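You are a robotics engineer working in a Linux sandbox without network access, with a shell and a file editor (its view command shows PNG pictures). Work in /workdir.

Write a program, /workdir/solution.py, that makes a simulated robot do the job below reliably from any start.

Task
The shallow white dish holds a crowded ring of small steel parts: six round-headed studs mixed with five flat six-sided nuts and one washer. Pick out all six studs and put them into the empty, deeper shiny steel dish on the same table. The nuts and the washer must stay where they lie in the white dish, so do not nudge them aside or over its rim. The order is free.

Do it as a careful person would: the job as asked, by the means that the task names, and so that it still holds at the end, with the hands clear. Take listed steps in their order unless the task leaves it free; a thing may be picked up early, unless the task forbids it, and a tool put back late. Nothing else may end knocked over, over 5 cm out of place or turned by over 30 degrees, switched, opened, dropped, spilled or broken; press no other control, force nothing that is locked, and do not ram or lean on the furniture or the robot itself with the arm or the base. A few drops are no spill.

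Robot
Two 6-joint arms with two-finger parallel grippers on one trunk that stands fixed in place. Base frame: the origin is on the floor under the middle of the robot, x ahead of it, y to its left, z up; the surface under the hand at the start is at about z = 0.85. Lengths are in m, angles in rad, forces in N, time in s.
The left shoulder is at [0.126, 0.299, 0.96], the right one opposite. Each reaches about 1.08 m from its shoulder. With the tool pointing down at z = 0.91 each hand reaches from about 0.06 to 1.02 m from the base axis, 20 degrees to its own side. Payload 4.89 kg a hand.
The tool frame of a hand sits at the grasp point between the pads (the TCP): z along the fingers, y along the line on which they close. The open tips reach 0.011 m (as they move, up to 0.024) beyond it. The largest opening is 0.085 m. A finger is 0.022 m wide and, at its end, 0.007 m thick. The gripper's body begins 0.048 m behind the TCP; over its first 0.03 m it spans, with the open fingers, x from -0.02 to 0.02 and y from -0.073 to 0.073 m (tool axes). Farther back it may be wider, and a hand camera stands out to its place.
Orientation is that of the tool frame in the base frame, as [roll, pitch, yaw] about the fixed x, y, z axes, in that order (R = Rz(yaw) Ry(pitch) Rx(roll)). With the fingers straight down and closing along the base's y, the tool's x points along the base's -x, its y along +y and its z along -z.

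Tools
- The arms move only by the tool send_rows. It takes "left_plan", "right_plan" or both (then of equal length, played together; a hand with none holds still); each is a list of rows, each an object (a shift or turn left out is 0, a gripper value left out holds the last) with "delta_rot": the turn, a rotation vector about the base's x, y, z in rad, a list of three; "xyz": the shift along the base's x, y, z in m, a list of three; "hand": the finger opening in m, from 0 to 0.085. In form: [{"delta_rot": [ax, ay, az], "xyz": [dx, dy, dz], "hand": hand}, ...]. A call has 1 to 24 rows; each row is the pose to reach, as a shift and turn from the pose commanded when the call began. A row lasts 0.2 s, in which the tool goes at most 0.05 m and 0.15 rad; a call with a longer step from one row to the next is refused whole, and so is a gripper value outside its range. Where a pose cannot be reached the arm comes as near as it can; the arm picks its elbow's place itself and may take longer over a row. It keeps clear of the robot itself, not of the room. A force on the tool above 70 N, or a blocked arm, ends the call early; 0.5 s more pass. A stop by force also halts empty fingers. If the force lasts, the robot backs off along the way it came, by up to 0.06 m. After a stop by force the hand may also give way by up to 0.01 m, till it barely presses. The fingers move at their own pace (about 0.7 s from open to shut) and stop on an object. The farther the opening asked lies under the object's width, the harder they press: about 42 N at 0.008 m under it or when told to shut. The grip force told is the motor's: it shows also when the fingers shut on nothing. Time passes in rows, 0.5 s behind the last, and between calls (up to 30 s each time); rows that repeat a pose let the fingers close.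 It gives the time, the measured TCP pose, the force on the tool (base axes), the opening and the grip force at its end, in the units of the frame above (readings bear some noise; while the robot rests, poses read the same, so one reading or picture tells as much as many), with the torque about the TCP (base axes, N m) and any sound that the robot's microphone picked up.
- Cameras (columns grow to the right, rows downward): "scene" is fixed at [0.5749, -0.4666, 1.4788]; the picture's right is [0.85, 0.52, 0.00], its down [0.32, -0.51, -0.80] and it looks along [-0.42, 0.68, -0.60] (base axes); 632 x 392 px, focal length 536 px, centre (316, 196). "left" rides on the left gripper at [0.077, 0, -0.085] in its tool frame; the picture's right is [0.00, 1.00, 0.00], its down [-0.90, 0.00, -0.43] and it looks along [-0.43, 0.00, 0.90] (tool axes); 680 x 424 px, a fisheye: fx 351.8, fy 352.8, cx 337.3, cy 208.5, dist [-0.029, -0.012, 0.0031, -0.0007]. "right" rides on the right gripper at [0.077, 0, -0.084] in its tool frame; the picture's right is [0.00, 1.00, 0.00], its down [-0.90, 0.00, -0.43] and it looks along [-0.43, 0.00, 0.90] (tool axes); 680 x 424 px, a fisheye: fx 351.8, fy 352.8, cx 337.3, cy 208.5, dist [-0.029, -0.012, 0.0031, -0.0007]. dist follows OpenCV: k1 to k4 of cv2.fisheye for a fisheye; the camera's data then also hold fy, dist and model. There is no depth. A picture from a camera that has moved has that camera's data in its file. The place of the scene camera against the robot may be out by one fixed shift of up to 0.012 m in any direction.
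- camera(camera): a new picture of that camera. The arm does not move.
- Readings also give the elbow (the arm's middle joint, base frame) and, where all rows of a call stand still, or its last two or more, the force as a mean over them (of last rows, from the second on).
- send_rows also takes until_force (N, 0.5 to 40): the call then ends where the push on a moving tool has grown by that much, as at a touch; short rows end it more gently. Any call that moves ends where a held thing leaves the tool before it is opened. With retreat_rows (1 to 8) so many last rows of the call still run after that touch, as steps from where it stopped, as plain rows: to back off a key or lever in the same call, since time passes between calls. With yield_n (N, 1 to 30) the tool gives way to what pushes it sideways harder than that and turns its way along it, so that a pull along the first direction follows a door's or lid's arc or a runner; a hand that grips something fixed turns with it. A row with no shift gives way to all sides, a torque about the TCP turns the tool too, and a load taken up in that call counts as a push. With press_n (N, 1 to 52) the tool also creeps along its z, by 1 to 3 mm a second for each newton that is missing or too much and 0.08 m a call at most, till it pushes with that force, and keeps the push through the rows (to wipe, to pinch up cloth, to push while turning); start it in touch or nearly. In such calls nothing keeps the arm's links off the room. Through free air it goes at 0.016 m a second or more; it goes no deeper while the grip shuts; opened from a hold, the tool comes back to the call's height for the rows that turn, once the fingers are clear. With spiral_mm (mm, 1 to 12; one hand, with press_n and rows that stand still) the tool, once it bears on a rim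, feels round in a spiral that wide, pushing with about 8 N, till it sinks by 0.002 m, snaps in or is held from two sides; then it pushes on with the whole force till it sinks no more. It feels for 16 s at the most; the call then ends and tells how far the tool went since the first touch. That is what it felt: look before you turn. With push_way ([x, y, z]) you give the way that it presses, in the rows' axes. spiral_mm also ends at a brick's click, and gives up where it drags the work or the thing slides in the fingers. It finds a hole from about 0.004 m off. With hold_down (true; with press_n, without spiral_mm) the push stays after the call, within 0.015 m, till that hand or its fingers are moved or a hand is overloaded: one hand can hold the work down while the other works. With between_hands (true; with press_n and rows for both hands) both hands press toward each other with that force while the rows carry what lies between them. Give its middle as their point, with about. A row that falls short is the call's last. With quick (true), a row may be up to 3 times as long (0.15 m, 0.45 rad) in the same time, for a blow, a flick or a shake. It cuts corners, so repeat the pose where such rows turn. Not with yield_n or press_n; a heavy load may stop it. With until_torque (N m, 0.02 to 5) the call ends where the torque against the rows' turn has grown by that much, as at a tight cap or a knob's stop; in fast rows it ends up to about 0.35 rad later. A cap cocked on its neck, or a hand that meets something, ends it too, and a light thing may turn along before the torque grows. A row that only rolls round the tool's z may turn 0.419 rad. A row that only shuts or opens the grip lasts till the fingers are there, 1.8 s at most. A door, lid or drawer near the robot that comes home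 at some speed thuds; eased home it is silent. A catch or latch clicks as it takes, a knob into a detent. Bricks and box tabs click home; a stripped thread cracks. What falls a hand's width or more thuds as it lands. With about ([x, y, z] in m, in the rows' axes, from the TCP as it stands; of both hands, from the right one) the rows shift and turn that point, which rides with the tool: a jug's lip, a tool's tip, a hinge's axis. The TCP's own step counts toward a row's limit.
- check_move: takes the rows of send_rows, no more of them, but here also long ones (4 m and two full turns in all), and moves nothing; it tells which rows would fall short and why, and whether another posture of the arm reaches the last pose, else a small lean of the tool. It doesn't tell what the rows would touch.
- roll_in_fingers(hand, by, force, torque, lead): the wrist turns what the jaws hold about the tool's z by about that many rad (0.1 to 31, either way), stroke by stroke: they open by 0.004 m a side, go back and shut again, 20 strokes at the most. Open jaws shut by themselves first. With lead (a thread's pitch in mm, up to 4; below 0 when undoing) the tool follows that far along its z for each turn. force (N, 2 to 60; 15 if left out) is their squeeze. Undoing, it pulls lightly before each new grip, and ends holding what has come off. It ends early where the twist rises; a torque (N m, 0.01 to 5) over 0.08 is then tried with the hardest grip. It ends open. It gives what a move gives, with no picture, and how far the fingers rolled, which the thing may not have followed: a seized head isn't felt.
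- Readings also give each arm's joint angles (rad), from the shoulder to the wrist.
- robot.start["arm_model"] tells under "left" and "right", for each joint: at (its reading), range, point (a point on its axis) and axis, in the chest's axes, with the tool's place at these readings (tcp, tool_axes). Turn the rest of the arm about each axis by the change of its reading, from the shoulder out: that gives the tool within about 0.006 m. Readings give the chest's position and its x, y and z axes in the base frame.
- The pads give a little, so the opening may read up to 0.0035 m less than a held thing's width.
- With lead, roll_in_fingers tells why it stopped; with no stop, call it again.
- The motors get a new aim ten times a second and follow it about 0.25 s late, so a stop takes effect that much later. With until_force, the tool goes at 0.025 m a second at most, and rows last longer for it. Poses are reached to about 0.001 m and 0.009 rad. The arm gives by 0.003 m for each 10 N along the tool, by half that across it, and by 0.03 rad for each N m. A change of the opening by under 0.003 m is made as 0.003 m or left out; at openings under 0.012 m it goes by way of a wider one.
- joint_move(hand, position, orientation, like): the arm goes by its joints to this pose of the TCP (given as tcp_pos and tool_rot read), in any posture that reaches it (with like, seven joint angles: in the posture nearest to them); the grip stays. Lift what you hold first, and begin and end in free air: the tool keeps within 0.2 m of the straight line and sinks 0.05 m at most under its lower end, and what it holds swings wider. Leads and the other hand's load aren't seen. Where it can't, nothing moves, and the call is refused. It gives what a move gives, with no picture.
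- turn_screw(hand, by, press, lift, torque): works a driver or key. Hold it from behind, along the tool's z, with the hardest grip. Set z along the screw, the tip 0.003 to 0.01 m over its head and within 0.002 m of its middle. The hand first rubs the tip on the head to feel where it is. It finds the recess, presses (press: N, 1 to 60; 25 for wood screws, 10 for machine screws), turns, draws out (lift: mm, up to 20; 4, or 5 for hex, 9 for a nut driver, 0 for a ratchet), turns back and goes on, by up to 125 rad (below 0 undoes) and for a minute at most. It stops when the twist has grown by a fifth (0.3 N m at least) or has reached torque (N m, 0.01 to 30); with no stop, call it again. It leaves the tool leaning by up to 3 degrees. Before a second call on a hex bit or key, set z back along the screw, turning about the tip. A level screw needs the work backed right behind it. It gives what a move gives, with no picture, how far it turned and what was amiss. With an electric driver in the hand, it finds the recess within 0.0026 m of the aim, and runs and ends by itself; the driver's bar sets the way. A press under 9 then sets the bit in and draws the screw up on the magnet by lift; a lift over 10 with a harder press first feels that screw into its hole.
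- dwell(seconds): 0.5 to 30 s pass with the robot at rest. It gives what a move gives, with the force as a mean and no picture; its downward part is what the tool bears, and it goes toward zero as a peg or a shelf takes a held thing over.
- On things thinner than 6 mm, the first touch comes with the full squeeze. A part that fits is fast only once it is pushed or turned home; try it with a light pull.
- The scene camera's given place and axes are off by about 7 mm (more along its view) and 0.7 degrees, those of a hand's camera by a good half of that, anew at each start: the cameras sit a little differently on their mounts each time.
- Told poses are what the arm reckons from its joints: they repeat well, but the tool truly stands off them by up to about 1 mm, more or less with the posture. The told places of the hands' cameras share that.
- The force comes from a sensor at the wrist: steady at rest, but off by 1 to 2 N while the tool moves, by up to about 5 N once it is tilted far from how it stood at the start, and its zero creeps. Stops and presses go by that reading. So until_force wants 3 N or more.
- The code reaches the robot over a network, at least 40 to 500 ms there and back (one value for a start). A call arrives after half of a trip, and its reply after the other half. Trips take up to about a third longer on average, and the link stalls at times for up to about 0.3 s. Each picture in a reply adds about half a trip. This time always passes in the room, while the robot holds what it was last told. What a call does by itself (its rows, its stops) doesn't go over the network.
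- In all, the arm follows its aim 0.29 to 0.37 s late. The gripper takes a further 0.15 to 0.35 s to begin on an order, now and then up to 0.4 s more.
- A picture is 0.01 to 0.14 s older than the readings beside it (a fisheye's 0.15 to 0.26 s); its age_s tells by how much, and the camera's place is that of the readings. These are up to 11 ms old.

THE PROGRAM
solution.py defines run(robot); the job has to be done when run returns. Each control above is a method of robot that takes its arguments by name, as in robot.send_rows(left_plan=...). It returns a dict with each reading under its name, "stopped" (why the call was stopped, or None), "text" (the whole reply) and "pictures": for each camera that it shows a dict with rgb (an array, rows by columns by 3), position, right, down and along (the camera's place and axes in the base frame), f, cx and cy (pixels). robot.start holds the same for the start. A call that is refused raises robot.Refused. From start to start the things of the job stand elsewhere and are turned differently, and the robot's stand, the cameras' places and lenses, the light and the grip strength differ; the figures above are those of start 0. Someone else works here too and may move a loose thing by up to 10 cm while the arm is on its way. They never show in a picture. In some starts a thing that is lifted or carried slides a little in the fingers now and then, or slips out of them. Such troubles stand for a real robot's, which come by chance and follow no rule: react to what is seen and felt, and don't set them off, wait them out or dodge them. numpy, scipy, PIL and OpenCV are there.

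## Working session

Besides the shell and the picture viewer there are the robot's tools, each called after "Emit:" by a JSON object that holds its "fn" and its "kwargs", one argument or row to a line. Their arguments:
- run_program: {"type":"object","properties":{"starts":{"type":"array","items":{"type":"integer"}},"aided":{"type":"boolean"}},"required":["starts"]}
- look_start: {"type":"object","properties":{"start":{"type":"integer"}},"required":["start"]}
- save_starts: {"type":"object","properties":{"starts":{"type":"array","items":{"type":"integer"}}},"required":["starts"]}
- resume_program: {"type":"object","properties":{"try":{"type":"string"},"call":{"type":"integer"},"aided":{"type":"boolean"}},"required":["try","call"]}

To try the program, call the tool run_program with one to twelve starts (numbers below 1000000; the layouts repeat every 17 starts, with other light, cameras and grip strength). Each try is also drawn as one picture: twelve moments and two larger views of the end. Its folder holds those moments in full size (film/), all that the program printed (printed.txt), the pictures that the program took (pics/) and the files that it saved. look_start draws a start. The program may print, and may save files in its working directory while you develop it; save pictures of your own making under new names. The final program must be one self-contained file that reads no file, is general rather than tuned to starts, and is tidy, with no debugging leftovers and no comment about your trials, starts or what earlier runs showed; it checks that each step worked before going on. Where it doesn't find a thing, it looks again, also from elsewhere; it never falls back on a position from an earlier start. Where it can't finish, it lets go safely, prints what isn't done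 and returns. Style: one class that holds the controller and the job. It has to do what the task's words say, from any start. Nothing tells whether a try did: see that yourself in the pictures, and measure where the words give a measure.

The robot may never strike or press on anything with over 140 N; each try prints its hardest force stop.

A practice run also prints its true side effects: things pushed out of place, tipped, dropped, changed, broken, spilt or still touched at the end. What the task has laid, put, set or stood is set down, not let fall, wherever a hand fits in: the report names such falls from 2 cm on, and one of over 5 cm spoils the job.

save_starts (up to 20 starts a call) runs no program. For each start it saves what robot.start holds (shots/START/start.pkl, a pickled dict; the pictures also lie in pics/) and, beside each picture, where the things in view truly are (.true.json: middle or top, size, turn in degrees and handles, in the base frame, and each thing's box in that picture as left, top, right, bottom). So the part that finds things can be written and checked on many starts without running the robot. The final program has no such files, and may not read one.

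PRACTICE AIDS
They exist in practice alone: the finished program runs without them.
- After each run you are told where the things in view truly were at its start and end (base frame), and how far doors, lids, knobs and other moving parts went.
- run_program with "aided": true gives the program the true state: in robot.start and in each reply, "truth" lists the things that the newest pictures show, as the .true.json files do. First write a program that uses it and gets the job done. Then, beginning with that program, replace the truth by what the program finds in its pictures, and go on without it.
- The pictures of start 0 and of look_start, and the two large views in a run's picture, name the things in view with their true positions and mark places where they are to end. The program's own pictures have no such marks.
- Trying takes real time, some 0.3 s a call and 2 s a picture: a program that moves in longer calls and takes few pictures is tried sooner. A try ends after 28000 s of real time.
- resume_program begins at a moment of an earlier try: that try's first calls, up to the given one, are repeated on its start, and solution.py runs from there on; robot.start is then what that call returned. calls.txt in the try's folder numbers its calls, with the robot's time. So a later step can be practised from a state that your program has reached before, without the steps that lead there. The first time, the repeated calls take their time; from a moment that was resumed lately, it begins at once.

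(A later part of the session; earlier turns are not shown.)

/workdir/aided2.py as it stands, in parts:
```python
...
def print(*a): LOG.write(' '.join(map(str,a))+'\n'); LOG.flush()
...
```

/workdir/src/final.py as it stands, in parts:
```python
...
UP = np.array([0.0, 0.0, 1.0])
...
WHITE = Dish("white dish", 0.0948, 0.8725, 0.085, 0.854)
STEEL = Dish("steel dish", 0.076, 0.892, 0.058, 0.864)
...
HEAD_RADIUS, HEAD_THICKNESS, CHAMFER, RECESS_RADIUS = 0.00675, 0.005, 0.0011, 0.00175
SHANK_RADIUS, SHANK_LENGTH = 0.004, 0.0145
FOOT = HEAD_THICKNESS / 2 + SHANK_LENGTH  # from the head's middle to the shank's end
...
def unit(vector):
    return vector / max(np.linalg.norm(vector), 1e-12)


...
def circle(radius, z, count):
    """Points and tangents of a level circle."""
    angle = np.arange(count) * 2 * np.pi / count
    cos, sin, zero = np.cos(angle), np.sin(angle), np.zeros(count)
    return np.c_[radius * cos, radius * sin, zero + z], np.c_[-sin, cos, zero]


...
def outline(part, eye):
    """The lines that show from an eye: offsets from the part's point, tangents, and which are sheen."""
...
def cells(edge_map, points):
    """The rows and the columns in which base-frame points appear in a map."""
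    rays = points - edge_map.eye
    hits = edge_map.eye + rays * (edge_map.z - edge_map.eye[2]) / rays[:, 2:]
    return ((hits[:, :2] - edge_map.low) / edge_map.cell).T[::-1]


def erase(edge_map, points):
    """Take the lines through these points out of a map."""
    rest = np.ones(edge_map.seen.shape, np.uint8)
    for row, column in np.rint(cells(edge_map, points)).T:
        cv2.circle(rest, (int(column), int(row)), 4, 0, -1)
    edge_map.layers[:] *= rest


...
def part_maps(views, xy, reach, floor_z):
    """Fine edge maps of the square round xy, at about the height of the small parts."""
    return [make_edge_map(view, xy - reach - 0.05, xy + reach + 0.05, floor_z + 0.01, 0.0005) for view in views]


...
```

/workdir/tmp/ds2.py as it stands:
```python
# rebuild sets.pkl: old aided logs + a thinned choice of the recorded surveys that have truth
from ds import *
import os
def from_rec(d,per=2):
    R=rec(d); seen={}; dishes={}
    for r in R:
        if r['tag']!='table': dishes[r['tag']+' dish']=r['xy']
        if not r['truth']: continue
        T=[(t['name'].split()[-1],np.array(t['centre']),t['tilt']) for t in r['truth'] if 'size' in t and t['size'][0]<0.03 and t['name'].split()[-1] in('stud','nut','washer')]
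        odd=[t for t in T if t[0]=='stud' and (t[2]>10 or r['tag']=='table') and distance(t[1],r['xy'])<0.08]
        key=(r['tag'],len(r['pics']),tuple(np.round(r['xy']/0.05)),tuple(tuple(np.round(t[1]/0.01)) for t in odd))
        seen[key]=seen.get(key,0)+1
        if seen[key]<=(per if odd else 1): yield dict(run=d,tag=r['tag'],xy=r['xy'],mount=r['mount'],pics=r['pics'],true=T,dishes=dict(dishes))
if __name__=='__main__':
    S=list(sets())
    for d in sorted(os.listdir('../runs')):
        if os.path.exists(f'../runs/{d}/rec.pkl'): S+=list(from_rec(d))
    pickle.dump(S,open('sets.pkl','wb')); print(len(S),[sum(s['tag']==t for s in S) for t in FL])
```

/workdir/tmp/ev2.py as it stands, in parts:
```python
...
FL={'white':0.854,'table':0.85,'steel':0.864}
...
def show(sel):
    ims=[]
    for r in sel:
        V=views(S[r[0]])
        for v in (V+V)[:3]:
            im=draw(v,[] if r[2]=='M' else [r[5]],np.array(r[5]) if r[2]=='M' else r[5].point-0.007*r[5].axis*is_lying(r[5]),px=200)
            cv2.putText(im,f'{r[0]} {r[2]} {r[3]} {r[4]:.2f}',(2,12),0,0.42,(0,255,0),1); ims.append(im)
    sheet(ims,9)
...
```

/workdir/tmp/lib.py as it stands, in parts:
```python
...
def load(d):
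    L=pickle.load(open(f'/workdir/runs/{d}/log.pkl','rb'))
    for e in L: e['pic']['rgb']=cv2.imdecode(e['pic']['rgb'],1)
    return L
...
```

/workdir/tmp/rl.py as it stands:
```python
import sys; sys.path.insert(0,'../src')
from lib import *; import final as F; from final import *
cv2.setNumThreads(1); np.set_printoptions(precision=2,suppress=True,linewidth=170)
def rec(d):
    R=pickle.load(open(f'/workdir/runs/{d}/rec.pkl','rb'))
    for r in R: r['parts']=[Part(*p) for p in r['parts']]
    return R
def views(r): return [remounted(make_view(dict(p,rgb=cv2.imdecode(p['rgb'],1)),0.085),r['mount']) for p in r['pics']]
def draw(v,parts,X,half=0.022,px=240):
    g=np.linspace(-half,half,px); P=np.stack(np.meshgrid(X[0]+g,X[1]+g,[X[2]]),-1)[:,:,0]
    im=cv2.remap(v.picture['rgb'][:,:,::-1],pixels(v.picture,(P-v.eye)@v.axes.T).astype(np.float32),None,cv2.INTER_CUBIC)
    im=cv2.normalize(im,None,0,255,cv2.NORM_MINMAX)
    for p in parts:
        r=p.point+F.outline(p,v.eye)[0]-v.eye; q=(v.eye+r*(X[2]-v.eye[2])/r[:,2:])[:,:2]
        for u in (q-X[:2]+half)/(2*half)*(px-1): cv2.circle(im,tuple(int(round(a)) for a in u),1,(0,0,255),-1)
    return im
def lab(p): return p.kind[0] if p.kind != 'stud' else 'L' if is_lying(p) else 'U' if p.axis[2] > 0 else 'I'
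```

```bash
cd /workdir/tmp; export OMP_NUM_THREADS=1 OPENBLAS_NUM_THREADS=1; cat ds.py | head -60; python ds2.py; python - <<'E'
import pickle
S=pickle.load(open('sets.pkl','rb'))
for i,s in enumerate(S):
    if s['run'].startswith('008'): print(i,s['run'],s['tag'],len(s['pics']),[t[2] for t in s['true'] if t[0]=='stud'], list(s['dishes']))
E
```

```text
from rl import *
# dataset of crops round true parts
def cal(L):
    V=[make_view(e['pic'],e['st'][e['cam']+'_opening']) for e in L[:4]]
    c=np.mean([t['centre'][:2] for t in L[0]['truth'] if t['size'][0]<0.03],0)
    return fit_mount(V,WHITE,c)
FL={'white':0.854,'table':0.85,'steel':0.864}
def sets():
    for d in [f'004_start{i}' for i in range(6)]+[f'005_start{i}' for i in(6,7,8,9,10,11,18,30)]:
        L=load(d); m,xy,_=cal(L)
        S=[('white',L[1:4],xy)]
        if d[2]=='4':
            E=[e for e in L if e['tag']=='end']; S.append(('steel',E,np.array([t['centre'][:2] for t in E[0]['truth'] if t['name']=='stud dish'][0])))
        for k,e in enumerate(L):
            if 'at' in e and 'at' not in L[k-1]: S.append((e['tag'],L[k:k+3],e['at']))
        for tag,E,at in S:
            T=[t for t in E[-1]['truth'] if t['size'][0]<0.03]
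            dishes={STEEL:np.array(t['centre'][:2]) for t in E[-1]['truth'] if t['name']=='stud dish'}; dishes[WHITE]=xy
            yield dict(run=d,tag=tag,xy=at,mount=m,pics=[dict(e['pic'],rgb=cv2.imencode('.png',e['pic']['rgb'])[1]) for e in E],
                       true=[(t['name'].split()[-1],np.array(t['centre']),t['tilt']) for t in T],dishes={k.name:v for k,v in dishes.items()})
if __name__=='__main__':
    pickle.dump(list(sets()),open('sets.pkl','wb'))
192 [61, 97, 34]
160 008_start101 white 3 [78, 44, 78, 79, 79, 78] ['steel dish', 'white dish']
161 008_start101 white 4 [78, 44, 78, 79, 79, 78] ['steel dish', 'white dish']
162 008_start101 table 3 [78, 44, 78, 79, 79, 78] ['steel dish', 'white dish']
163 008_start101 table 3 [78, 44, 78, 79, 79, 78] ['steel dish', 'white dish']
164 008_start102 white 3 [79, 79, 79, 0, 79, 0] ['steel dish', 'white dish']
165 008_start102 white 4 [79, 79, 79, 0, 79, 0] ['steel dish', 'white dish']
166 008_start102 table 3 [79, 79, 79, 0, 79, 0] ['steel dish', 'white dish']
167 008_start102 table 3 [79, 79, 79, 0, 79, 0] ['steel dish', 'white dish']
168 008_start103 white 3 [78, 58, 79, 78, 79, 79] ['steel dish', 'white dish']
169 008_start103 white 4 [78, 58, 79, 78, 79, 79] ['steel dish', 'white dish']
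170 008_start103 table 3 [78, 58, 79, 78, 79, 79] ['steel dish', 'white dish']
171 008_start103 table 3 [78, 58, 79, 78, 79, 79] ['steel dish', 'white dish']
172 008_start104 white 3 [79, 79, 79, 78, 79, 180] ['steel dish', 'white dish']
173 008_start104 white 4 [79, 79, 79, 78, 79, 180] ['steel dish', 'white dish']
174 008_start104 table 3 [79, 79, 79, 78, 79, 180] ['steel dish', 'white dish']
175 008_start104 table 3 [79, 79, 79, 78, 79, 180] ['steel dish', 'white dish']
176 008_start105 white 3 [78, 79, 79, 79, 180, 79] ['steel dish', 'white dish']
177 008_start105 white 4 [78, 79, 79, 79, 180, 79] ['steel dish', 'white dish']
178 008_start105 table 3 [78, 79, 79, 79, 180, 79] ['steel dish', 'white dish']
179 008_start105 table 3 [78, 79, 79, 79, 180, 79] ['steel dish', 'white dish']
180 008_start106 white 3 [79, 79, 56, 78, 79, 79] ['steel dish', 'white dish']
181 008_start106 white 4 [79, 79, 56, 78, 79, 79] ['steel dish', 'white dish']
182 008_start106 table 3 [79, 79, 56, 78, 79, 79] ['steel dish', 'white dish']
183 008_start106 table 3 [79, 79, 56, 78, 79, 79] ['steel dish', 'white dish']
184 008_start107 white 3 [78, 79, 79, 78, 79, 79] ['steel dish', 'white dish']
185 008_start107 white 4 [78, 79, 79, 78, 79, 79] ['steel dish', 'white dish']
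186 008_start107 table 3 [78, 79, 79, 78, 79, 79] ['steel dish', 'white dish']
187 008_start107 table 3 [78, 79, 79, 78, 79, 79] ['steel dish', 'white dish']
188 008_start108 white 3 [78, 79, 79, 78, 79, 180] ['steel dish', 'white dish']
189 008_start108 white 4 [78, 79, 79, 78, 79, 180] ['steel dish', 'white dish']
190 008_start108 table 3 [78, 79, 79, 78, 79, 180] ['steel dish', 'white dish']
191 008_start108 table 3 [78, 79, 79, 78, 79, 180] ['steel dish', 'white dish']
```

```bash
cd /workdir/tmp; export OMP_NUM_THREADS=1 OPENBLAS_NUM_THREADS=1; time python ev2.py
```

```text
Still running in the background as job /tmp/bash_jobs.1000/f0b586421f60 (pid 3114).
```

```bash
cat /tmp/bash_jobs.1000/f0b586421f60/stdout /tmp/bash_jobs.1000/f0b586421f60/stderr
```

```text
white T U 157 [0.48 0.5  0.51 0.52 0.55] med 0.76 err [0.86 2.27]
white T L 77 [0.19 0.19 0.2  0.22 0.24] med 0.44 err [0.91 2.55]
white T n 305 [0.32 0.37 0.57 0.57 0.58] med 0.81 err [0.82 1.89]
white T w 61 [0.28 0.3  0.31 0.33 0.33] med 0.4 err [0.83 2.53]
white F L 19 [0.27 0.24 0.22 0.22 0.22]
white F I 16 [0.44 0.36 0.32 0.28 0.26]
white F n 1 [0.22]
white F w 81 [0.25 0.24 0.24 0.23 0.23]
table T U 16 [0.76 0.77 0.8  0.81 0.85] med 0.9 err [0.79 1.4 ]
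table T L 38 [0.26 0.28 0.3  0.32 0.34] med 0.4 err [1.21 2.32]
table T I 4 [0.42 0.42 0.47 0.48] med 0.44 err [1.15 1.27]
table F U 2 [0.2  0.19]
table F L 319 [0.38 0.37 0.34 0.34 0.33]
table F I 1 [0.2]
steel T U 81 [0.31 0.38 0.42 0.43 0.45] med 0.62 err [0.8  2.08]
steel T L 3 [0.42 0.42 0.49] med 0.42 err [0.93 1.82]
steel T I 1 [0.19] med 0.19 err [0.46 0.46]
steel F U 4 [0.21 0.21 0.2  0.19]
steel F L 6 [0.22 0.21 0.2  0.19 0.19]
miss [(160, 'white', 'stud44')]

real	15m25.620s
user	30m25.465s
sys	0m4.455s
```

```bash
cd /workdir/tmp; export OMP_NUM_THREADS=1 OPENBLAS_NUM_THREADS=1; cat > d.py <<'E'
from ev2 import *
rows=pickle.load(open('rows.pkl','rb'))
sel=sorted([r for r in rows if r[1:4]==('white','T','L')],key=lambda r:r[4])[:11]+[r for r in rows if r[2]=='M']
print([(r[0],round(r[4],2)) for r in sel])
sel+=sorted([r for r in rows if r[1:4]==('white','F','L')],key=lambda r:-r[4])[:3]+sorted([r for r in rows if r[1:4]==('white','F','I')],key=lambda r:-r[4])[:3]
show(sel)
E
python d.py
```

```text
[(129, np.float64(0.19)), (117, np.float64(0.19)), (118, np.float64(0.2)), (180, np.float64(0.22)), (181, np.float64(0.24)), (168, np.float64(0.25)), (67, np.float64(0.27)), (161, np.float64(0.27)), (66, np.float64(0.3)), (25, np.float64(0.32)), (169, np.float64(0.33)), (160, 0)]
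```

View /workdir/tmp/z.png

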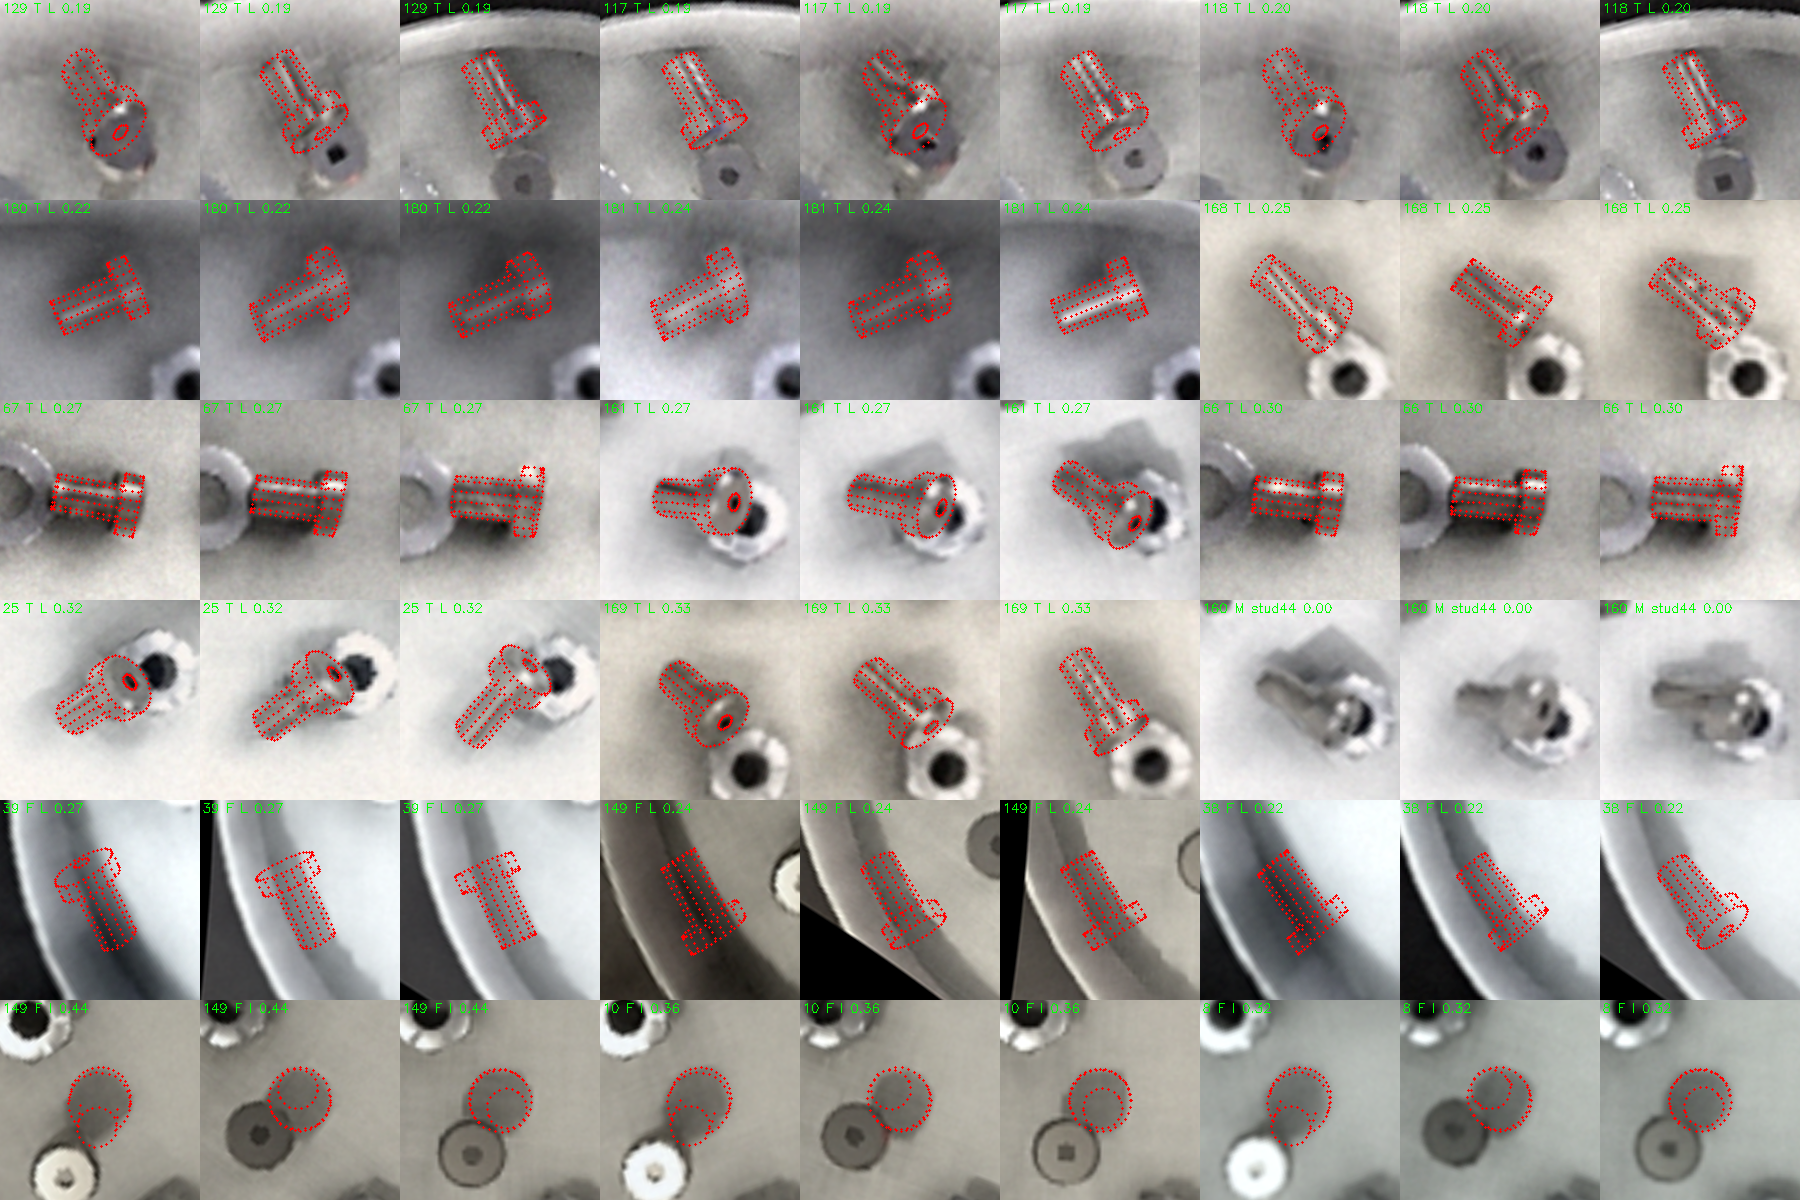

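```bash
cd /workdir/tmp; export OMP_NUM_THREADS=1 OPENBLAS_NUM_THREADS=1; cat > feat.py <<'E'
from ev2 import *
rows=pickle.load(open('rows.pkl','rb'))
def groups(axis,to_eye):
    near = unit(to_eye - (to_eye @ axis) * axis + 1e-6)
    frame = np.array([near, np.cross(axis, near), axis])
    ray_near, _, ray_axis = frame @ to_eye + 1e-9
    half = HEAD_THICKNESS / 2
    cyl = [(HEAD_RADIUS, -half, half - CHAMFER), (SHANK_RADIUS, -FOOT, -half)]
    G={'top':(*circle(HEAD_RADIUS, half - CHAMFER, 36),0),'under':(*circle(HEAD_RADIUS, -half, 30),0),'foot':(*circle(SHANK_RADIUS, -FOOT, 20),0)}
    if ray_axis>0.25: G['recess']=(*circle(RECESS_RADIUS, half, int(40 * ray_axis)),0)
    def stripes(radius,low,high,sides,layer):
        count = int((high - low) * ray_near / 0.0012); levels = low + (np.arange(count) + 0.5) * (high - low) / max(count, 1)
        P=np.vstack([np.c_[np.full((count, 2), [radius * np.sqrt(max(0,1 - s ** 2)), radius * s]), levels] for s in sides])
        return P,np.tile(UP,(len(P),1)),layer
    G['hflank']=stripes(*cyl[0],(-1,1),0); G['sflank']=stripes(*cyl[1],(-1,1),0)
    G['hsheen']=stripes(*cyl[0],np.linspace(-.75,.75,6),1); G['ssheen']=stripes(*cyl[1],np.linspace(-.75,.75,4),1)
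    G['sinner']=stripes(*cyl[1],np.linspace(-.6,.6,4),0)
    G['pastfoot']=stripes(SHANK_RADIUS,-FOOT-0.012,-FOOT-0.003,np.linspace(-1,1,5),1)
    G['pasthead']=stripes(SHANK_RADIUS,half+0.004,half+0.013,np.linspace(-1,1,5),1)
    G['pastfootE']=stripes(SHANK_RADIUS,-FOOT-0.012,-FOOT-0.003,(-1,1),0)
    G['pastheadE']=stripes(SHANK_RADIUS,half+0.004,half+0.013,(-1,1),0)
    G['beside']=stripes(SHANK_RADIUS,-FOOT,-half-0.002,(-2,-1.7,1.7,2),1)
    G['topS']=(*circle(HEAD_RADIUS, half - CHAMFER, 36),1); G['underS']=(*circle(HEAD_RADIUS, -half, 30),1); G['footS']=(*circle(SHANK_RADIUS, -FOOT, 20),1)
    out={}
    for k,(points,tangents,layer) in G.items():
        shown = np.ones(len(points), bool)
        for radius, low, high in cyl:
            chord = np.sqrt(np.maximum((0.98 * radius) ** 2 - points[:, 1] ** 2, 0.0))
            radial = (np.array([-chord, chord]) - points[:, 0]) / ray_near
            axial = np.sort((np.array([[low], [high]]) - points[:, 2]) / ray_axis, axis=0)
            enters = np.maximum(np.maximum(radial[0], axial[0]), 0.0)
            shown &= np.minimum(radial[1], axial[1]) - enters < 0.0003
        out[k]=(points[shown]@frame,tangents[shown]@frame,layer)
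    return out
K='top under foot recess hflank sflank hsheen ssheen sinner pastfoot pasthead pastfootE pastheadE beside topS underS footS'.split()
def feats(M,p):
    f=np.zeros((2,len(K)))
    for m in M:
        for k,(o,t,layer) in groups(p.axis,unit(m.eye-p.point)).items():
            if not len(o): continue
            rays=p.point+o-m.eye; flat=t-rays*t[:,2:]/rays[:,2:]; al=flat[:,0]+1j*flat[:,1]; L=np.minimum(abs(al),1)
            w=cells(m,p.point+o)
            f[0,K.index(k)]+=(map_coordinates(m.layers[layer],w,order=1)@(-np.exp(-2j*np.angle(al))*L)).real
            f[1,K.index(k)]+=map_coordinates(m.seen,w,order=1)@L
    return f/len(M)
def job(i):
    R=[r for r in rows if r[0]==i and r[2]!='M']
    if not any(r[3] in 'LI' for r in R): return []
    s=S[i]; tag=s['tag']; V=views(s); D={'white':WHITE,'steel':STEEL}.get(tag)
    xy=s['dishes'][D.name] if D else s['xy']; reach=D.floor_radius-0.003 if D else 0.08
    M=part_maps(V,xy,reach,FL[tag])
    for m in M if D else []: erase(m,circle(D.floor_radius,D.floor_z,360)[0]+[*xy,0])
    out=[]
    for r in sorted(R,key=lambda r:-(r[4]+(r[3] in 'Unw' and r[4]>=0.4))):
        if r[3] in 'LI': out.append((r,feats(M,r[5])))
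        for m in M: erase(m,r[5].point+F.outline(r[5],m.eye)[0])
    return out
if __name__=='__main__':
    with Pool(2) as p: X=sum(p.map(job,range(len(S)),1),[])
    pickle.dump(X,open('feats.pkl','wb'))
    for l in 'LI':
      for tag in FL:
        for tf in 'TF':
            A=np.array([f for r,f in X if r[1:4]==(tag,tf,l)])
            if len(A):
                m=A[:,0]/np.maximum(A[:,1],1)
                print(l,tag,tf,len(A),' '.join(f'{k}:{a:.2f}±{b:.2f}' for k,a,b in zip(K,m.mean(0),m.std(0))))
    print(dict(zip(K,np.mean([f[1] for r,f in X if r[3]=='L'],0).round(0))))
E
time python feat.py
```

```text
L white T 77 top:0.27±0.13 under:0.28±0.15 foot:0.46±0.20 recess:0.44±0.44 hflank:0.53±0.27 sflank:0.27±0.16 hsheen:0.45±0.15 ssheen:0.56±0.11 sinner:0.01±0.08 pastfoot:-0.04±0.08 pasthead:-0.06±0.08 pastfootE:0.00±0.02 pastheadE:-0.01±0.02 beside:0.11±0.08 topS:0.20±0.15 underS:-0.04±0.15 footS:0.31±0.14
L white F 19 top:-0.02±0.02 under:-0.01±0.03 foot:-0.01±0.05 recess:0.02±0.03 hflank:0.02±0.09 sflank:0.38±0.15 hsheen:0.32±0.05 ssheen:0.33±0.05 sinner:-0.01±0.04 pastfoot:0.20±0.10 pasthead:0.21±0.07 pastfootE:0.01±0.09 pastheadE:0.01±0.09 beside:0.16±0.03 topS:-0.25±0.06 underS:-0.28±0.05 footS:-0.18±0.08
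L table T 38 top:0.33±0.22 under:0.14±0.19 foot:0.50±0.24 recess:0.08±0.20 hflank:0.26±0.16 sflank:0.21±0.10 hsheen:0.46±0.13 ssheen:0.63±0.09 sinner:0.00±0.06 pastfoot:-0.06±0.05 pasthead:-0.05±0.05 pastfootE:-0.00±0.03 pastheadE:0.01±0.03 beside:0.14±0.11 topS:0.32±0.17 underS:-0.13±0.22 footS:0.42±0.15
L table F 319 top:0.03±0.05 under:0.02±0.04 foot:0.04±0.07 recess:0.02±0.07 hflank:0.05±0.13 sflank:0.26±0.12 hsheen:0.37±0.10 ssheen:0.44±0.10 sinner:-0.03±0.05 pastfoot:0.25±0.19 pasthead:0.25±0.16 pastfootE:0.04±0.13 pastheadE:-0.00±0.09 beside:0.16±0.10 topS:-0.25±0.13 underS:-0.29±0.08 footS:-0.27±0.15
L steel T 3 top:0.44±0.08 under:0.07±0.08 foot:0.64±0.24 recess:0.07±0.41 hflank:0.31±0.09 sflank:0.24±0.21 hsheen:0.53±0.08 ssheen:0.64±0.02 sinner:0.05±0.16 pastfoot:-0.12±0.09 pasthead:0.09±0.09 pastfootE:0.04±0.02 pastheadE:0.00±0.02 beside:0.19±0.03 topS:0.25±0.10 underS:-0.28±0.06 footS:0.35±0.15
L steel F 6 top:0.05±0.12 under:0.00±0.03 foot:0.07±0.05 recess:-0.00±0.03 hflank:0.01±0.07 sflank:0.09±0.05 hsheen:0.29±0.07 ssheen:0.41±0.04 sinner:0.02±0.04 pastfoot:0.11±0.08 pasthead:0.11±0.07 pastfootE:-0.03±0.05 pastheadE:0.02±0.05 beside:0.05±0.02 topS:-0.11±0.12 underS:-0.25±0.02 footS:-0.18±0.08
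I white F 16 top:0.41±0.08 under:0.30±0.09 foot:0.05±0.05 recess:0.00±0.00 hflank:0.10±0.08 sflank:-0.04±0.04 hsheen:-0.16±0.14 ssheen:0.02±0.02 sinner:0.00±0.02 pastfoot:0.01±0.06 pasthead:-0.23±0.15 pastfootE:-0.01±0.04 pastheadE:-0.04±0.06 beside:0.14±0.11 topS:0.45±0.07 underS:0.39±0.09 footS:0.08±0.06
I table T 4 top:0.22±0.08 under:0.69±0.02 foot:0.42±0.07 recess:0.00±0.00 hflank:0.35±0.15 sflank:0.17±0.14 hsheen:-0.58±0.03 ssheen:0.24±0.15 sinner:-0.03±0.10 pastfoot:0.11±0.04 pasthead:-0.44±0.05 pastfootE:-0.00±0.03 pastheadE:0.09±0.01 beside:0.33±0.09 topS:0.65±0.05 underS:0.77±0.05 footS:0.51±0.04
I table F 1 top:0.31±0.00 under:0.28±0.00 foot:-0.01±0.00 recess:0.00±0.00 hflank:0.22±0.00 sflank:-0.05±0.00 hsheen:0.08±0.00 ssheen:0.02±0.00 sinner:-0.04±0.00 pastfoot:0.03±0.00 pasthead:-0.00±0.00 pastfootE:0.11±0.00 pastheadE:-0.08±0.00 beside:0.36±0.00 topS:0.20±0.00 underS:0.23±0.00 footS:0.10±0.00
I steel T 1 top:0.14±0.00 under:0.27±0.00 foot:0.21±0.00 recess:0.00±0.00 hflank:0.52±0.00 sflank:-0.12±0.00 hsheen:0.15±0.00 ssheen:0.37±0.00 sinner:0.05±0.00 pastfoot:-0.06±0.00 pasthead:0.07±0.00 pastfootE:0.01±0.00 pastheadE:0.26±0.00 beside:0.10±0.00 topS:0.14±0.00 underS:0.22±0.00 footS:0.23±0.00
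{'top': np.float64(20.0), 'under': np.float64(13.0), 'foot': np.float64(10.0), 'recess': np.float64(3.0), 'hflank': np.float64(6.0), 'sflank': np.float64(21.0), 'hsheen': np.float64(17.0), 'ssheen': np.float64(43.0), 'sinner': np.float64(43.0), 'pastfoot': np.float64(33.0), 'pasthead': np.float64(34.0), 'pastfootE': np.float64(13.0), 'pastheadE': np.float64(13.0), 'beside': np.float64(38.0), 'topS': np.float64(20.0), 'underS': np.float64(13.0), 'footS': np.float64(10.0)}
real	0m12.251s
user	0m22.212s
sys	0m1.422s
```

```bash
cd /workdir/tmp; export OMP_NUM_THREADS=1 OPENBLAS_NUM_THREADS=1; cat > d2.py <<'E'
from feat import *
X=pickle.load(open('feats.pkl','rb'))
base=dict.fromkeys('top under foot recess hflank sflank hsheen ssheen'.split(),1)
def ev(name,W,l='L'):
    w=np.array([W.get(k,0) for k in K]); sc=lambda f:(f[0]@w)/(f[1]@np.maximum(w,0))
    print(name)
    for tag in FL:
        T=np.sort([sc(f) for r,f in X if r[1:4]==(tag,'T',l)]); Fa=np.sort([sc(f) for r,f in X if r[1:4]==(tag,'F',l)])[::-1]
        print('   ',tag,T[:8],np.median(T).round(2) if len(T) else '','|',Fa[:4])
ev('base',base)
ev('rimsS',dict(base,topS=1,footS=1))
ev('rimsS all',dict(base,topS=1,footS=1,underS=1))
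ev('rimsS foot2',dict(base,topS=1,footS=2,foot=2))
ev('past',dict(base,pastfoot=-1,pasthead=-1))
ev('past.5',dict(base,pastfoot=-.5,pasthead=-.5))
ev('both',dict(base,pastfoot=-.5,pasthead=-.5,footS=2,foot=2))
ev('both2',dict(base,pastfoot=-1,pasthead=-1,footS=2,foot=2,topS=.5,under=.5))
ib=dict.fromkeys('top under foot hflank sflank'.split(),1)
ev('I',ib,'I'); ev('I2',dict(ib,foot=3,footS=3,top=.5,under=.5),'I'); ev('I3',dict(ib,foot=3,footS=2,ssheen=1),'I')
E
python d2.py
```

```text
base
    white [0.19 0.2  0.2  0.22 0.24 0.25 0.27 0.28] 0.44 | [0.27 0.25 0.22 0.22]
    table [0.25 0.28 0.3  0.34 0.34 0.35 0.35 0.36] 0.41 | [0.38 0.37 0.37 0.34]
    steel [0.42 0.43 0.49] 0.43 | [0.23 0.21 0.2  0.19]
rimsS
    white [0.18 0.18 0.18 0.22 0.22 0.22 0.26 0.28] 0.41 | [0.17 0.16 0.16 0.15]
    table [0.22 0.26 0.27 0.29 0.32 0.32 0.32 0.32] 0.4 | [0.4  0.23 0.23 0.22]
    steel [0.39 0.39 0.48] 0.39 | [0.16 0.15 0.15 0.13]
rimsS all
    white [0.16 0.16 0.17 0.18 0.2  0.21 0.25 0.27] 0.37 | [0.13 0.13 0.12 0.12]
    table [0.21 0.22 0.24 0.27 0.28 0.31 0.31 0.31] 0.36 | [0.35 0.22 0.19 0.18]
    steel [0.35 0.35 0.43] 0.35 | [0.13 0.13 0.12 0.11]
rimsS foot2
    white [0.17 0.17 0.18 0.21 0.21 0.22 0.22 0.25] 0.4 | [0.14 0.13 0.13 0.13]
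    table [0.19 0.23 0.26 0.27 0.32 0.33 0.33 0.36] 0.41 | [0.42 0.22 0.2  0.2 ]
    steel [0.38 0.39 0.5 ] 0.39 | [0.14 0.14 0.13 0.12]
past
    white [0.25 0.25 0.26 0.26 0.26 0.28 0.3  0.3 ] 0.46 | [0.16 0.15 0.15 0.14]
    table [0.27 0.29 0.32 0.36 0.38 0.39 0.39 0.39] 0.45 | [0.39 0.28 0.27 0.27]
    steel [0.41 0.48 0.48] 0.48 | [0.2  0.17 0.15 0.12]
past.5
    white [0.23 0.23 0.24 0.24 0.25 0.25 0.28 0.29] 0.45 | [0.2  0.19 0.19 0.18]
    table [0.26 0.29 0.31 0.35 0.36 0.37 0.37 0.38] 0.43 | [0.38 0.29 0.28 0.28]
    steel [0.42 0.45 0.49] 0.45 | [0.19 0.19 0.19 0.16]
both
    white [0.21 0.22 0.22 0.23 0.23 0.24 0.24 0.25] 0.43 | [0.15 0.14 0.13 0.12]
    table [0.21 0.22 0.29 0.33 0.38 0.38 0.38 0.38] 0.43 | [0.42 0.25 0.24 0.23]
    steel [0.41 0.43 0.52] 0.43 | [0.17 0.15 0.14 0.11]
both2
    white [0.22 0.23 0.23 0.23 0.24 0.24 0.24 0.27] 0.44 | [0.11 0.09 0.08 0.08]
    table [0.21 0.24 0.28 0.33 0.37 0.37 0.37 0.39] 0.45 | [0.45 0.26 0.21 0.21]
    steel [0.39 0.45 0.52] 0.45 | [0.17 0.11 0.1  0.07]
I
    white []  | [0.44 0.36 0.32 0.28]
    table [0.42 0.42 0.47 0.47] 0.44 | [0.2]
    steel [0.19] 0.19 | []
I2
    white []  | [0.24 0.2  0.17 0.14]
    table [0.42 0.46 0.46 0.5 ] 0.46 | [0.09]
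    steel [0.21] 0.21 | []
I3
    white []  | [0.3  0.24 0.21 0.17]
    table [0.4  0.45 0.46 0.48] 0.45 | [0.12]
    steel [0.22] 0.22 | []
```

```bash
cd /workdir/tmp; export OMP_NUM_THREADS=1 OPENBLAS_NUM_THREADS=1; cat > d3.py <<'E'
from feat import *
X=pickle.load(open('feats.pkl','rb'))
base=dict.fromkeys('top under foot recess hflank sflank hsheen ssheen'.split(),1)
W=dict(base,pastfoot=-1,pasthead=-1,footS=1,topS=.5)
w=np.array([W.get(k,0) for k in K]); sc=lambda f:(f[0]@w)/(f[1]@np.maximum(w,0))
Y=[(*r[:4],sc(f),*r[5:]) for r,f in X]
sel=sorted([r for r in Y if r[1:4]==('table','T','L')],key=lambda r:r[4])[:6]+sorted([r for r in Y if r[1:4]==('table','F','L')],key=lambda r:-r[4])[:8]+[r for r in Y if r[1:4]==('steel','T','I')]
show(sel)
E
python d3.py
```

```text
(no output)
```

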